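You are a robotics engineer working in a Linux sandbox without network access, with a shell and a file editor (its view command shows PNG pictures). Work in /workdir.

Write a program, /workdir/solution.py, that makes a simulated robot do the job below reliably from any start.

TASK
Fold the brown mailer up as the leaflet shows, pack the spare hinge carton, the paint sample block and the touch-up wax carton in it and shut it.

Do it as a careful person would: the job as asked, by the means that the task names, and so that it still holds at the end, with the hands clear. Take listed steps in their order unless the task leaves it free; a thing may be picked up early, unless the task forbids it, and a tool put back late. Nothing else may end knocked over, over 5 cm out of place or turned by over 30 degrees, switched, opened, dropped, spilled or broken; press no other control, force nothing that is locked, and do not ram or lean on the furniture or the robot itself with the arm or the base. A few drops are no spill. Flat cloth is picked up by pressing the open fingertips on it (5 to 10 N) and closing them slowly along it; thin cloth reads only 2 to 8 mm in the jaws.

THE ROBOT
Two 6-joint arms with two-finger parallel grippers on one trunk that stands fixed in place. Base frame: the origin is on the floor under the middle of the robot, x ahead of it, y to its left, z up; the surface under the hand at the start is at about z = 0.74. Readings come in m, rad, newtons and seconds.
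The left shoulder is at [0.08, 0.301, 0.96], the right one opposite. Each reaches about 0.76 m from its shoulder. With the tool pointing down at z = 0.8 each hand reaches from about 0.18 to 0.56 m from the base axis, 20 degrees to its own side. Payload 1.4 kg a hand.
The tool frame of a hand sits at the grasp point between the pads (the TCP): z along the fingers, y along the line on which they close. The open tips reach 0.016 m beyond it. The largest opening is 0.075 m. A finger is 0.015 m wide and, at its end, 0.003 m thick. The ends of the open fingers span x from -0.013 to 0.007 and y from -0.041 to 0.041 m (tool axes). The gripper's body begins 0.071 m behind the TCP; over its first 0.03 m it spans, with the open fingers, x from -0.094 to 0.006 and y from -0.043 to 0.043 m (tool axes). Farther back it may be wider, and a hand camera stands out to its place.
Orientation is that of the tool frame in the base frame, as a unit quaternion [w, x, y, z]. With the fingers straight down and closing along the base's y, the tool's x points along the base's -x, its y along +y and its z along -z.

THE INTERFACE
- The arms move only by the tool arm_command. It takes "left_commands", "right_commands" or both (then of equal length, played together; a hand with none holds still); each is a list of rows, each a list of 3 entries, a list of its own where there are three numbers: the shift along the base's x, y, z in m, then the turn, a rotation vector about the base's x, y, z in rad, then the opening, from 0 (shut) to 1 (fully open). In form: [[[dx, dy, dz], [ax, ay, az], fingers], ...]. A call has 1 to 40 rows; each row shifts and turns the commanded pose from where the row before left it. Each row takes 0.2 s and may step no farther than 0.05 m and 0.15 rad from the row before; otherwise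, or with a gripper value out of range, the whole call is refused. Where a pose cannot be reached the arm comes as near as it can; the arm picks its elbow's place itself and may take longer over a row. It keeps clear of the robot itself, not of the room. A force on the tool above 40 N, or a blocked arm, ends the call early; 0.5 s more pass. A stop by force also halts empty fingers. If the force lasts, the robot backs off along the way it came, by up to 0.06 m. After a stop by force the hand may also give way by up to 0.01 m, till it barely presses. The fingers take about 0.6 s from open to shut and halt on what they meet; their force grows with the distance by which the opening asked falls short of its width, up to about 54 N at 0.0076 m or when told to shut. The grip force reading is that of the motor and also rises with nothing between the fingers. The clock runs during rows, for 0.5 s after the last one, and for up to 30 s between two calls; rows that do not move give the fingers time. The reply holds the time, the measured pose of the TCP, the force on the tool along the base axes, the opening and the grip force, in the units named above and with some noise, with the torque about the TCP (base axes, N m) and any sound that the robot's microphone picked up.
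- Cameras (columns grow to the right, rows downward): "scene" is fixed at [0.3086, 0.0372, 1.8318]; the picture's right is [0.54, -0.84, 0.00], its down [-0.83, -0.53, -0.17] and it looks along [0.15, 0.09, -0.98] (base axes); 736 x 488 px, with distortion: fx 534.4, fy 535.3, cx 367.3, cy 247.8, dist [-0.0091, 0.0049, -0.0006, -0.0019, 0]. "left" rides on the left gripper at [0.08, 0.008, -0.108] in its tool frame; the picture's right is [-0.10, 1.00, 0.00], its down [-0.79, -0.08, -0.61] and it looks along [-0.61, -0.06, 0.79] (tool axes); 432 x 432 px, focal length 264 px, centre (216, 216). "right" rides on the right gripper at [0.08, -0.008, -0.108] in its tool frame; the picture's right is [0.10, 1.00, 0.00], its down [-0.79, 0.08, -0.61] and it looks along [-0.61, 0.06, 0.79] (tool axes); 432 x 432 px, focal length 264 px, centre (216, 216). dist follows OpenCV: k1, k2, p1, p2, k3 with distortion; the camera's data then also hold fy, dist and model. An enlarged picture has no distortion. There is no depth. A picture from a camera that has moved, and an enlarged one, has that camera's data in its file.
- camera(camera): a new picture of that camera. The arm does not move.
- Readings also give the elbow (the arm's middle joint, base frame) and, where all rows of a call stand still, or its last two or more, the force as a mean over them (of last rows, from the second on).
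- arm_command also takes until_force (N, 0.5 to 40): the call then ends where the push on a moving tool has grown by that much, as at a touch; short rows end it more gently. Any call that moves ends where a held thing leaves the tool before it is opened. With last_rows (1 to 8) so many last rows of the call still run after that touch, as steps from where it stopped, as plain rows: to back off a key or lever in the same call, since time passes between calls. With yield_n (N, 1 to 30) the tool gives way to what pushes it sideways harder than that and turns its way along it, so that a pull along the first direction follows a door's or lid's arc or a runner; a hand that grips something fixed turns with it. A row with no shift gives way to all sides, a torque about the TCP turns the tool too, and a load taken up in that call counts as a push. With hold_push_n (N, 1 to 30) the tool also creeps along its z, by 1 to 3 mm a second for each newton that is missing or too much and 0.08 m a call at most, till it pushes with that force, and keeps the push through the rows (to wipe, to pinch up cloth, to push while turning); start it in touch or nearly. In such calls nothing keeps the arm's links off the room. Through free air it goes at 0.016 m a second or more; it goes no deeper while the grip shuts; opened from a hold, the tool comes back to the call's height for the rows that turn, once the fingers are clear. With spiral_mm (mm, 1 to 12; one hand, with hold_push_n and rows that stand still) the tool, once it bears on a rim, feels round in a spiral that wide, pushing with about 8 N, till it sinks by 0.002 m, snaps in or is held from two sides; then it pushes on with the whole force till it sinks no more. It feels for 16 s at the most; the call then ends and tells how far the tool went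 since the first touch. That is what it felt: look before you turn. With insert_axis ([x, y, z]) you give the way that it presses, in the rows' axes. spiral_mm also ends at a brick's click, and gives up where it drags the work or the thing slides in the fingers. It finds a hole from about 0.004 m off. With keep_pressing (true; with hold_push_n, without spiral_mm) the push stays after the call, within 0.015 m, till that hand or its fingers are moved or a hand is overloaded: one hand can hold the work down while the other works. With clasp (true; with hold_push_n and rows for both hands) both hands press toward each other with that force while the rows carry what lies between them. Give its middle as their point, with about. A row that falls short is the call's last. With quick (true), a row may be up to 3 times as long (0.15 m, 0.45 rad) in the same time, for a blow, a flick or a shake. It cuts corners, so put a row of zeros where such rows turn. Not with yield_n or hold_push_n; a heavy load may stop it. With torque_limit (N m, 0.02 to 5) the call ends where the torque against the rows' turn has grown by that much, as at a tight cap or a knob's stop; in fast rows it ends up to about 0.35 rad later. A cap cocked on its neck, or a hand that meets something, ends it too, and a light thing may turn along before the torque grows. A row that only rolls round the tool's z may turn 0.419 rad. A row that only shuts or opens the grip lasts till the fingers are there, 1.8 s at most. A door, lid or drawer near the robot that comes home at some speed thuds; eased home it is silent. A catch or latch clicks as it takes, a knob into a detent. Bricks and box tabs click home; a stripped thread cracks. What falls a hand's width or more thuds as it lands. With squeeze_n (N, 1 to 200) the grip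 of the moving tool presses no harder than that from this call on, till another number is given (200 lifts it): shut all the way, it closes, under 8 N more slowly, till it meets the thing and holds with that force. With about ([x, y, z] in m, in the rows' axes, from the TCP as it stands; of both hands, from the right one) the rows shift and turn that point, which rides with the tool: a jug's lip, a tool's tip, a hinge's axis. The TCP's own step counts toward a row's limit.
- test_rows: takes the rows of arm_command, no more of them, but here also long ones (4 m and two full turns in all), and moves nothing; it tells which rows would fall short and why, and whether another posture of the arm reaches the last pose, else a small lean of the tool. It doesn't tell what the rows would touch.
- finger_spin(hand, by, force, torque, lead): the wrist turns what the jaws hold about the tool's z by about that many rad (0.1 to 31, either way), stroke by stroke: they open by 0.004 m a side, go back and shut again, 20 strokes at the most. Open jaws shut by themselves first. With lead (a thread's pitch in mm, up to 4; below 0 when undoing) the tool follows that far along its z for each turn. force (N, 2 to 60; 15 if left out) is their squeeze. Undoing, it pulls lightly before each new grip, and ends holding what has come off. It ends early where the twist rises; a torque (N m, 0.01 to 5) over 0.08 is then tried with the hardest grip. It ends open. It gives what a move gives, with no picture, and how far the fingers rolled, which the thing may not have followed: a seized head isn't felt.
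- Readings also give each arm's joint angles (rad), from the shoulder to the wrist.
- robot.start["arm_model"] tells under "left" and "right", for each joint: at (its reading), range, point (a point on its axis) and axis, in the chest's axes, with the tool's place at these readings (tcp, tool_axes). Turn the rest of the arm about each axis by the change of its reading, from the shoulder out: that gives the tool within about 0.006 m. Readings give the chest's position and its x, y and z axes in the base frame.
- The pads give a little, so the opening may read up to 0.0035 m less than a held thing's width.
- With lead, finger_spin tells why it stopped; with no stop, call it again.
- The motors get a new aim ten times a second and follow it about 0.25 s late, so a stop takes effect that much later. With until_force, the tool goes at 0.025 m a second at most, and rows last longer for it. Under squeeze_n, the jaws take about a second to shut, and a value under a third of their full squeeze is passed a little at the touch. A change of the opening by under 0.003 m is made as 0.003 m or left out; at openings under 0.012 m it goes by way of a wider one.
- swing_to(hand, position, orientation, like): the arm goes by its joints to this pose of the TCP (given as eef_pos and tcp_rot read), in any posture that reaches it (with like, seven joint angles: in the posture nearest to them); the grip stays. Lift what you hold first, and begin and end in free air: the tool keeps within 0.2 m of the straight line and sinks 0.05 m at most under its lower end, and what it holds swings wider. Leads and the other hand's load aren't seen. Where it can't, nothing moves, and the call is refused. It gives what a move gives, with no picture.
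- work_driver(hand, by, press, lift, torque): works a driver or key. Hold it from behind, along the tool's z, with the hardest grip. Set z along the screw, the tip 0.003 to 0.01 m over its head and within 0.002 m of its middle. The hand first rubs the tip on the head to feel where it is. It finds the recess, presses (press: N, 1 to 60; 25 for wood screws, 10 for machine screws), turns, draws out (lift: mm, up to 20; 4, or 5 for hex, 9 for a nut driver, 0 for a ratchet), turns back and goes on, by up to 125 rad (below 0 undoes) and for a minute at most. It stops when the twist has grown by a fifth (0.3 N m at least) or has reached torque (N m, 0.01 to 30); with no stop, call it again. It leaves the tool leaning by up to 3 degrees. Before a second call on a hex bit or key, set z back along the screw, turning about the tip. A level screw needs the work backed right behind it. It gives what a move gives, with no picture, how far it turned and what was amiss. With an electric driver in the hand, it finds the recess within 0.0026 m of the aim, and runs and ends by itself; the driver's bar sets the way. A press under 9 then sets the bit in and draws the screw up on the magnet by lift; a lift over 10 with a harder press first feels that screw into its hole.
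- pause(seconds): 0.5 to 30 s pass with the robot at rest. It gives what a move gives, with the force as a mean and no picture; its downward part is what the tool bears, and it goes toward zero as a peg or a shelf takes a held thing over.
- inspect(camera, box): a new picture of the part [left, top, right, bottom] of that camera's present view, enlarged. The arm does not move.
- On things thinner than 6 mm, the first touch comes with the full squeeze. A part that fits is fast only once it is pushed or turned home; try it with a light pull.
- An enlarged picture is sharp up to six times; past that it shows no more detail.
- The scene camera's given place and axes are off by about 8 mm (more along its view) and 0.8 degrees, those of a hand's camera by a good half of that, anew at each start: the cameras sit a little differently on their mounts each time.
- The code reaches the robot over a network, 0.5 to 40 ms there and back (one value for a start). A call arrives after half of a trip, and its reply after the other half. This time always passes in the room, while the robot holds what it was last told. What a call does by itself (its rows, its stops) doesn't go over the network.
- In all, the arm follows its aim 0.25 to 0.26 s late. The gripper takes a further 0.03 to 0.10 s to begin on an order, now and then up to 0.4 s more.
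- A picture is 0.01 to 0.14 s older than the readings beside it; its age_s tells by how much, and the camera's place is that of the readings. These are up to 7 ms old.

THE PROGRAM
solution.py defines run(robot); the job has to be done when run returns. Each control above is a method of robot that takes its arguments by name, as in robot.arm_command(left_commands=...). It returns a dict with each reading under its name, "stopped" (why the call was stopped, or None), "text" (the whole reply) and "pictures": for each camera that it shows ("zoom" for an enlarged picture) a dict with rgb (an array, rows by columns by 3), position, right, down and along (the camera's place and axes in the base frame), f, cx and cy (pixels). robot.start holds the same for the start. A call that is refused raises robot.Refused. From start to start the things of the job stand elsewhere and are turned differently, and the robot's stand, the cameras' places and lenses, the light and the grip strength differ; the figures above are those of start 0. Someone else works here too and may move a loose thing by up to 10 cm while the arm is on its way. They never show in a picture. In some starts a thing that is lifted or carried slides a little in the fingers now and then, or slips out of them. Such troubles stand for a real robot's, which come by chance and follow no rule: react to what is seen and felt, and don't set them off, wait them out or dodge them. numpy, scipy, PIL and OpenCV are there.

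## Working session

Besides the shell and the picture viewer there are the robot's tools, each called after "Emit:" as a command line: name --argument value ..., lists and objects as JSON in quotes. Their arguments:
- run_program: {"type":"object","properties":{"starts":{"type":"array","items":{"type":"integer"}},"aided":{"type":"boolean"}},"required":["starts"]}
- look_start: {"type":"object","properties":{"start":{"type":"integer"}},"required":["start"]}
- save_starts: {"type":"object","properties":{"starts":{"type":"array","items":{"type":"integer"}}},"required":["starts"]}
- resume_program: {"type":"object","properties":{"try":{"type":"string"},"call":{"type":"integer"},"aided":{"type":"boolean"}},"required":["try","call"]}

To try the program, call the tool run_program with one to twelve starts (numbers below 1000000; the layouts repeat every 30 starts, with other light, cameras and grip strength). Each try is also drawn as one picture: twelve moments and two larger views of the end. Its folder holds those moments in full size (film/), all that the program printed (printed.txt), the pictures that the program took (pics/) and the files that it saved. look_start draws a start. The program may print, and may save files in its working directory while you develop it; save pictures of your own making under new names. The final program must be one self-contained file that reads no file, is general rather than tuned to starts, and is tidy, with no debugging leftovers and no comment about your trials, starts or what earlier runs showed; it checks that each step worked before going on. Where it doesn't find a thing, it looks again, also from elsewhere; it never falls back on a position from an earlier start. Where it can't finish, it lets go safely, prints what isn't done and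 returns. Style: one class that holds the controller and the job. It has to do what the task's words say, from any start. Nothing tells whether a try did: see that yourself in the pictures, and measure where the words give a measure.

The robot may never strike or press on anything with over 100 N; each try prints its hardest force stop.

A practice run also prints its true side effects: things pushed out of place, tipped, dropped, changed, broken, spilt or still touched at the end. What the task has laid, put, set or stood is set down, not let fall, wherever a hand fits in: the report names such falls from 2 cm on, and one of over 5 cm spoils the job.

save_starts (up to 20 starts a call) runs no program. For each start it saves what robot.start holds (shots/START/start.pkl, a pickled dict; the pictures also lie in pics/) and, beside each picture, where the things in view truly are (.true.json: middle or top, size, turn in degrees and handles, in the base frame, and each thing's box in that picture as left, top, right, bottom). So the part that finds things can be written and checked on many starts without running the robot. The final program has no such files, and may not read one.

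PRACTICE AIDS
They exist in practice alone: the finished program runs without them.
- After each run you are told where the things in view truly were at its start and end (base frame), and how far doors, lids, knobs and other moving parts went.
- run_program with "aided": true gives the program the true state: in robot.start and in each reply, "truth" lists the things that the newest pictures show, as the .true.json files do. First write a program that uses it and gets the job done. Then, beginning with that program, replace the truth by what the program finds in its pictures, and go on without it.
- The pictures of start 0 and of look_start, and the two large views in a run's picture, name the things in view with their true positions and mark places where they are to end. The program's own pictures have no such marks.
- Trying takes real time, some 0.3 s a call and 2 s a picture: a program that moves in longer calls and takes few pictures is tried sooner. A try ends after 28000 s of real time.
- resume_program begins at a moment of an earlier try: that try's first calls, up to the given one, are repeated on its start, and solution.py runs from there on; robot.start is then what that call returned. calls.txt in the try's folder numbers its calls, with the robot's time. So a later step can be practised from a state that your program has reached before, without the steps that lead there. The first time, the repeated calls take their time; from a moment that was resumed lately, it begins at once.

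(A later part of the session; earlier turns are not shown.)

```bash
cd /workdir; ls; ls dev
```

```text
dev
pics
runs
shots
solution.py
start0
dry.py
e1.py
e2.py
e3.py
e4.py
e5.py
e6.py
e7.py
e8.py
e9.py
f1.py
f2.py
g1.py
g2.py
g3.py
g4.py
g5.py
g6.py
g7.py
g8.py
geo.py
h1.py
h10.py
h11.py
h12.py
h13.py
h14.py
h15.py
h2.py
h3.py
h4.py
h5.py
h6.py
h7.py
h8.py
h9.py
i1.py
i2.py
lib.py
mk.sh
mont.py
plot.py
prims.py
util.py
```

```bash
cd /workdir; cat dev/lib.py
```

```text
import numpy as np, cv2, json, pickle, math
from scipy.spatial.transform import Rotation as Rot
np.set_printoptions(precision=4,suppress=True,linewidth=200)
def rv(v): return Rot.from_rotvec(v).as_matrix()
def lg(R): return Rot.from_matrix(R).as_rotvec()
def qm(q): return Rot.from_quat([q[1],q[2],q[3],q[0]]).as_matrix()
def unit(v):
    v=np.asarray(v,float); return v/np.linalg.norm(v)
def frame(z,x=None,y=None):
    z=unit(z)
    if x is not None:
        x=unit(np.asarray(x,float)-z*(z@np.asarray(x,float))); y=np.cross(z,x)
    else:
        y=unit(np.asarray(y,float)-z*(z@np.asarray(y,float))); x=np.cross(y,z)
    return np.stack([x,y,z],1)
DOWN=frame([0,0,-1],x=[-1,0,0])
D=np.radians
class Halt(Exception): pass
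class Arm:
    def __init__(s,m,chest=(0,0,0.96)):
        s.idx=[0,1,3,4,5,6]
        s.at=np.array(m['at'])[s.idx]; s.rng=np.array(m['range'])[s.idx]
        s.pt=np.array(m['point'])[s.idx]+chest; s.ax=np.array([unit(a) for a in np.array(m['axis'])[s.idx]])
        s.tcp=np.array(m['tcp'])+chest; s.R=Rot.from_matrix(np.array(m['tool_axes']).T).as_matrix()
    def fk(s,q):
        R=np.eye(3); t=np.zeros(3); P=[];A=[]
        for i in range(6):
            p=R@s.pt[i]+t; a=R@s.ax[i]; P.append(p);A.append(a)
            Q=cv2.Rodrigues(a*(q[i]-s.at[i]))[0]; R=Q@R; t=Q@(t-p)+p
        return R@s.tcp+t,R@s.R,np.array(P),np.array(A)
    def ik(s,p,R,q=None,n=60):
        q=np.array(s.at if q is None else q,float)
        for _ in range(n):
            p0,R0,P,A=s.fk(q); e=np.r_[p-p0,0.2*cv2.Rodrigues(R@R0.T)[0].ravel()]
            if np.linalg.norm(e)<1e-4: break
            J=np.r_[np.cross(A,p0-P).T,0.2*A.T]
            d=np.linalg.solve(J.T@J+1e-4*np.eye(6),J.T@e); d*=min(1,0.4/np.abs(d).max())
            q=np.clip(q+d,s.rng[:,0],s.rng[:,1])
        return q,np.linalg.norm(e)
class Bot:
    def __init__(s,robot):
        s.robot=robot; s.r=robot.start; s.T={}; s.take(robot.start)
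        s.cmd={h:s.pose(h) for h in('left','right')}
        s.g={h:min(1,s.r[h+'_gripper_width']/0.075) for h in('left','right')}
    def take(s,r):
        if 'left_eef_pos' in r: s.r=r
        s.seen=set()
        for t in r.get('truth') or []: s.T[t['name'].replace('brown mailer ','')]=t; s.seen.add(t['name'].replace('brown mailer ',''))
        return r
    def pose(s,h): return np.array(s.r[h+'_eef_pos']),qm(s.r[h+'_tcp_rot'])
    def force(s,h): return np.array(s.r.get(h+'_mean force',s.r[h+'_wrist_force']))
    def angles(s):
        ab=lambda n:''.join(w[0] for w in n.split()).upper()
        m=s.T.get('brown mailer',{})
        return ' '.join(f"{ab(n)}={t['now']:.{0 if t['now']>9 else 1}f}" for n,t in sorted(s.T.items()) if 'now' in t and n in s.seen and abs(t['now'])>0.25)+" @%d,%d,%d/%d"%(*(1000*np.array(m['centre'])).round(),m['yaw'])+(f" t{m['tilt']}" if m['tilt'] else '')
    def go(s,left=None,right=None,v=0.03,w=0.12,hold=0,log=None,**kw):
        """each path: list of (pos,R,grip), None keeps"""
        paths={h:p if isinstance(p,list) else [p] for h,p in(('left',left),('right',right)) if p is not None}
        n=max(len(p) for p in paths.values()); rows={h:[] for h in paths}
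        for i in range(n):
            seg={}
            for h,p in paths.items():
                a,b,g=p[i] if i<len(p) else (None,None,None)
                p0,R0=s.cmd[h]; a=p0 if a is None else np.array(a,float); b=R0 if b is None else b
                seg[h]=(a-p0,lg(b@R0.T),s.g[h] if g is None else g); s.cmd[h]=(a,b); s.g[h]=seg[h][2]
            k=max(1,max(math.ceil(max(np.linalg.norm(d)/v,np.linalg.norm(r)/w)-1e-6) for d,r,g in seg.values()))
            for h,(d,r,g) in seg.items(): rows[h]+=[[(np.round(d*(j+1)/k,4)-np.round(d*j/k,4)).tolist(),(np.round(r*(j+1)/k,4)-np.round(r*j/k,4)).tolist(),float(g)] for j in range(k)]
        for h in rows: rows[h]+=[[[0,0,0],[0,0,0],float(s.g[h])]]*hold
        N=len(next(iter(rows.values())))
        i=0; fix={}
        while i<N:
            part={h:[list(y) for y in x[i:i+40]] for h,x in rows.items()}
            m=3 if fix else 0
            for h,(d,a) in fix.items(): part[h]=([[np.round(d/3,4).tolist(),np.round(a/3,4).tolist(),part[h][0][2]]]*3+part[h])[:40]
            k=len(next(iter(part.values())))-m; fix={}
            r=s.take(s.robot.arm_command(**{h+'_commands':x for h,x in part.items()},**kw))
            odd={k:x for k,x in r.items() if isinstance(x,str) and k not in('text','stopped')}
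            if r['stopped'] and 'held thing' in r['stopped']:
                j=max(i,i-m+int(r['stopped'].split('row ')[1].split()[0])); print('(held-stop at',j,'of',N,')'); j=min(j,N-1)
                for h in rows:
                    p,R=s.cmd[h]
                    for d,a,g in rows[h][:j-1:-1] if j else rows[h][::-1]: p=p-d; R=rv(-np.array(a))@R
                    fix[h]=(p-s.pose(h)[0],lg(R@s.pose(h)[1].T))
                i=j; continue
            if odd: print('NOTE',odd)
            if r['stopped'] or any('reach' in k for k in odd):
                print('STOP',r['stopped'])
                if 'until_force' not in kw: raise Halt()
                for h in rows: s.cmd[h]=s.pose(h)
                break
            i+=k
        if log is not None:
            print(log,'t=%.1f'%r['time'],*[f"{h[0]}: p{s.pose(h)[0]} e{np.round(1000*(s.pose(h)[0]-s.cmd[h][0]),1)} a{np.round(np.degrees(lg(s.pose(h)[1]@s.cmd[h][1].T)),1)} F{s.force(h)} w{r[h+'_gripper_width']}" for h in rows],s.angles() if s.T else '')
        return r
    def cam(s,c):
        return s.take(s.robot.camera(camera=c))['pictures'][c]
    def zoom(s,X,half=0.15,c='scene',pic=None):
        p=pic or s.__dict__.get('scene') or s.cam('scene')
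        if c=='scene': s.scene=p
        d=np.array(X)-p['position']; z=d@p['along']; u=p['cx']+p['f']*(d@p['right'])/z; v=p['cy']+p['f']*(d@p['down'])/z; k=p['f']*half/z
        H,W=p['rgb'].shape[:2]
        return s.take(s.robot.inspect(camera=c,box=[int(max(0,u-k)),int(max(0,v-k)),int(min(W,u+k)),int(min(H,v+k))]))['pictures']['zoom']
KP=np.array([80,80,80,10,10,10.]); DB=np.array([0.006,0.02,0.016,0.013,0.011,0.010])
Z=np.array([0,0,1.]); TIP=0.016
def model(robot):
    if 'arm_model' in robot.start: return robot.start['arm_model']
    return pickle.load(open('/workdir/shots/0/start.pkl','rb'))['arm_model']
class W:
    """way point of the finger tips"""
    def __init__(s,p=None,R=None,g=None,F=(0,0,0),n=None): s.p,s.R,s.g,s.F,s.n=p,R,g,np.array(F,float),n
class Rob(Bot):
    def __init__(s,robot):
        super().__init__(robot); s.A={h:Arm(model(robot)[h]) for h in('left','right')}
        s.q={h:s.joints(h) for h in s.A}; s.fr={h:np.zeros(6) for h in s.A}
        s.goal={h:W(s.tip(h),s.pose(h)[1],s.g[h]) for h in s.A}; s.off={h:np.zeros(3) for h in s.A}
        s.snaps={}; s.mem={}
    def restore(s,run):
        import glob
        ss=pickle.load(open(glob.glob('/workdir/runs/%03d_*/snaps.pkl'%run)[0],'rb'))
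        t=s.robot.start['time']; key=max(k for k in ss if k<=t+0.02); print('resume at',t,key)
        s.snaps={k:v for k,v in ss.items() if k<=key}; T=s.T
        s.__dict__.update(ss[key]); s.T.update(T)
        s.goal={h:W(*w) for h,w in s.goal.items()}
    def snap(s):
        import copy
        return copy.deepcopy({'q':s.q,'fr':s.fr,'cmd':s.cmd,'g':s.g,'off':s.off,'T':s.T,'mem':s.mem,'goal':{h:(w.p,w.R,w.g,w.F) for h,w in s.goal.items()}})
    def joints(s,h): return np.array(s.r[h+'_joint angles'])[s.A[h].idx]
    def tip(s,h): p,R=s.pose(h); return p+TIP*R[:,2]
    def play(s,left=None,right=None,v=0.025,w=0.1,hold=0,log=None,**kw):
        paths={h:p if isinstance(p,list) else [p] for h,p in(('left',left),('right',right)) if p is not None}
        pts={h:[] for h in paths}
        for i in range(max(len(p) for p in paths.values())):
            seg={}; k=1
            for h,p in paths.items():
                a=s.goal[h]; b=p[i] if i<len(p) else a
                b=W(a.p if b.p is None else np.array(b.p,float),a.R if b.R is None else b.R,a.g if b.g is None else b.g,b.F,b.n if i<len(p) else None)
                seg[h]=(a,b,lg(b.R@a.R.T)); s.goal[h]=b
                k=max(k,b.n or math.ceil(max(np.linalg.norm(b.p-a.p)/v,np.linalg.norm(seg[h][2])/w)-1e-6))
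            for h,(a,b,r) in seg.items():
                for t in np.arange(1,k+1)/k: pts[h].append((a.p+t*(b.p-a.p),rv(t*r)@a.R,b.g,a.F+t*(b.F-a.F)))
        cm={}; qs={h:[] for h in pts}
        for h in pts:
            A=s.A[h]; cm[h]=[]; worst=0; tight=(9,0)
            for p,R,g,F in pts[h]:
                p=p+s.off[h]
                q,e=A.ik(p-TIP*R[:,2],R,s.q[h])
                if e>worst: worst=e; bad=(q,p,R[:,2])
                s.fr[h]=np.clip(s.fr[h]+(q-s.q[h])/0.002,-1,1); s.q[h]=q; qs[h].append((q,g))
                _,_,P,Ax=A.fk(q); pf=p+s.mem.get('at',{}).get(h,0)*R[:,2]; c=p+R@[0.088,0,-0.136]
                if max(c[0]-0.195,c[2]-0.9)<0 or p[0]<0.23: tight=min(tight,(-1,round(c[0],3)))
                qc=q+DB*s.fr[h]+(np.cross(Ax,pf-P)@F)/KP
                mg=np.minimum(qc-A.rng[:,0],A.rng[:,1]-qc); tight=min(tight,(round(mg.min(),2),int(mg.argmin())))
                qc=np.clip(qc,A.rng[:,0]+0.003,A.rng[:,1]-0.003)
                cm[h].append(A.fk(qc)[:2]+(g,))
            if tight[0]<0.06: print('IKtight',log,h,*tight)
            if worst>0.003: print('IK',log,h,round(worst,3),*bad); raise Halt()
        if hasattr(s,'check'): s.check(s,qs,log)
        r=s.go(**cm,v=0.049,w=0.149,hold=hold,**kw)
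        s.snaps[r['time']]=s.snap(); pickle.dump(s.snaps,open('snaps.pkl','wb'))
        if log is not None: log='%s[%.1f]'%(log,r['time'])
        if log is not None:
            print(log,*[f"{h[0]}: e{np.round(1000*(s.tip(h)-s.goal[h].p-s.off[h])).astype(int)} F{s.force(h).round().astype(int)}"+(f" w{r[h+'_gripper_width']*1000:.1f}" if s.g[h]<0.3 and r[h+'_gripper_width']>0.001 else '') for h in pts],s.angles() if s.T else '')
        return r

def run(robot):
    try: main(robot)
    except Halt: print('halted')

def boxframe(b):
    m=b.T['brown mailer']; a=D(m['yaw']); U=np.array([np.cos(a),np.sin(a),0]); V=np.array([-np.sin(a),np.cos(a),0]); C=np.array(m['centre'][:2]+[0.74])
    return U,V,(lambda u,v,z: C+u*U+v*V+z*Z)
def lean(d,a,x):
    return frame(-Z*np.cos(D(a))-unit(d)*np.sin(D(a)),x=x)
def shift_item(b,h,name,to):
    t=b.T[name]; a=D(t['yaw']); x=np.array([np.cos(a),np.sin(a),0]); base=np.array([0.06,0.3 if h=='left' else -0.3,0])
    c=np.array(t['centre'][:2]+[0.745])
    if x@(base-c)<0: x=-x
    R=frame(-Z,x=x); to=np.array([*to,0.745])
    b.play(**{h:[W(c+0.05*Z,R,1)]}); b.play(**{h:[W(c),W(g=0,n=6)]},v=0.01,squeeze_n=8,log='grip')
    b.play(**{h:[W(c+0.012*Z),W(to+0.012*Z),W(to),W(g=1,n=4),W(to+0.08*Z)]},v=0.015,log='put')

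def expect(b,skip='',**ang):
    b.mem['skip']=skip; b.mem.setdefault('ang',{}).update(ang)
```

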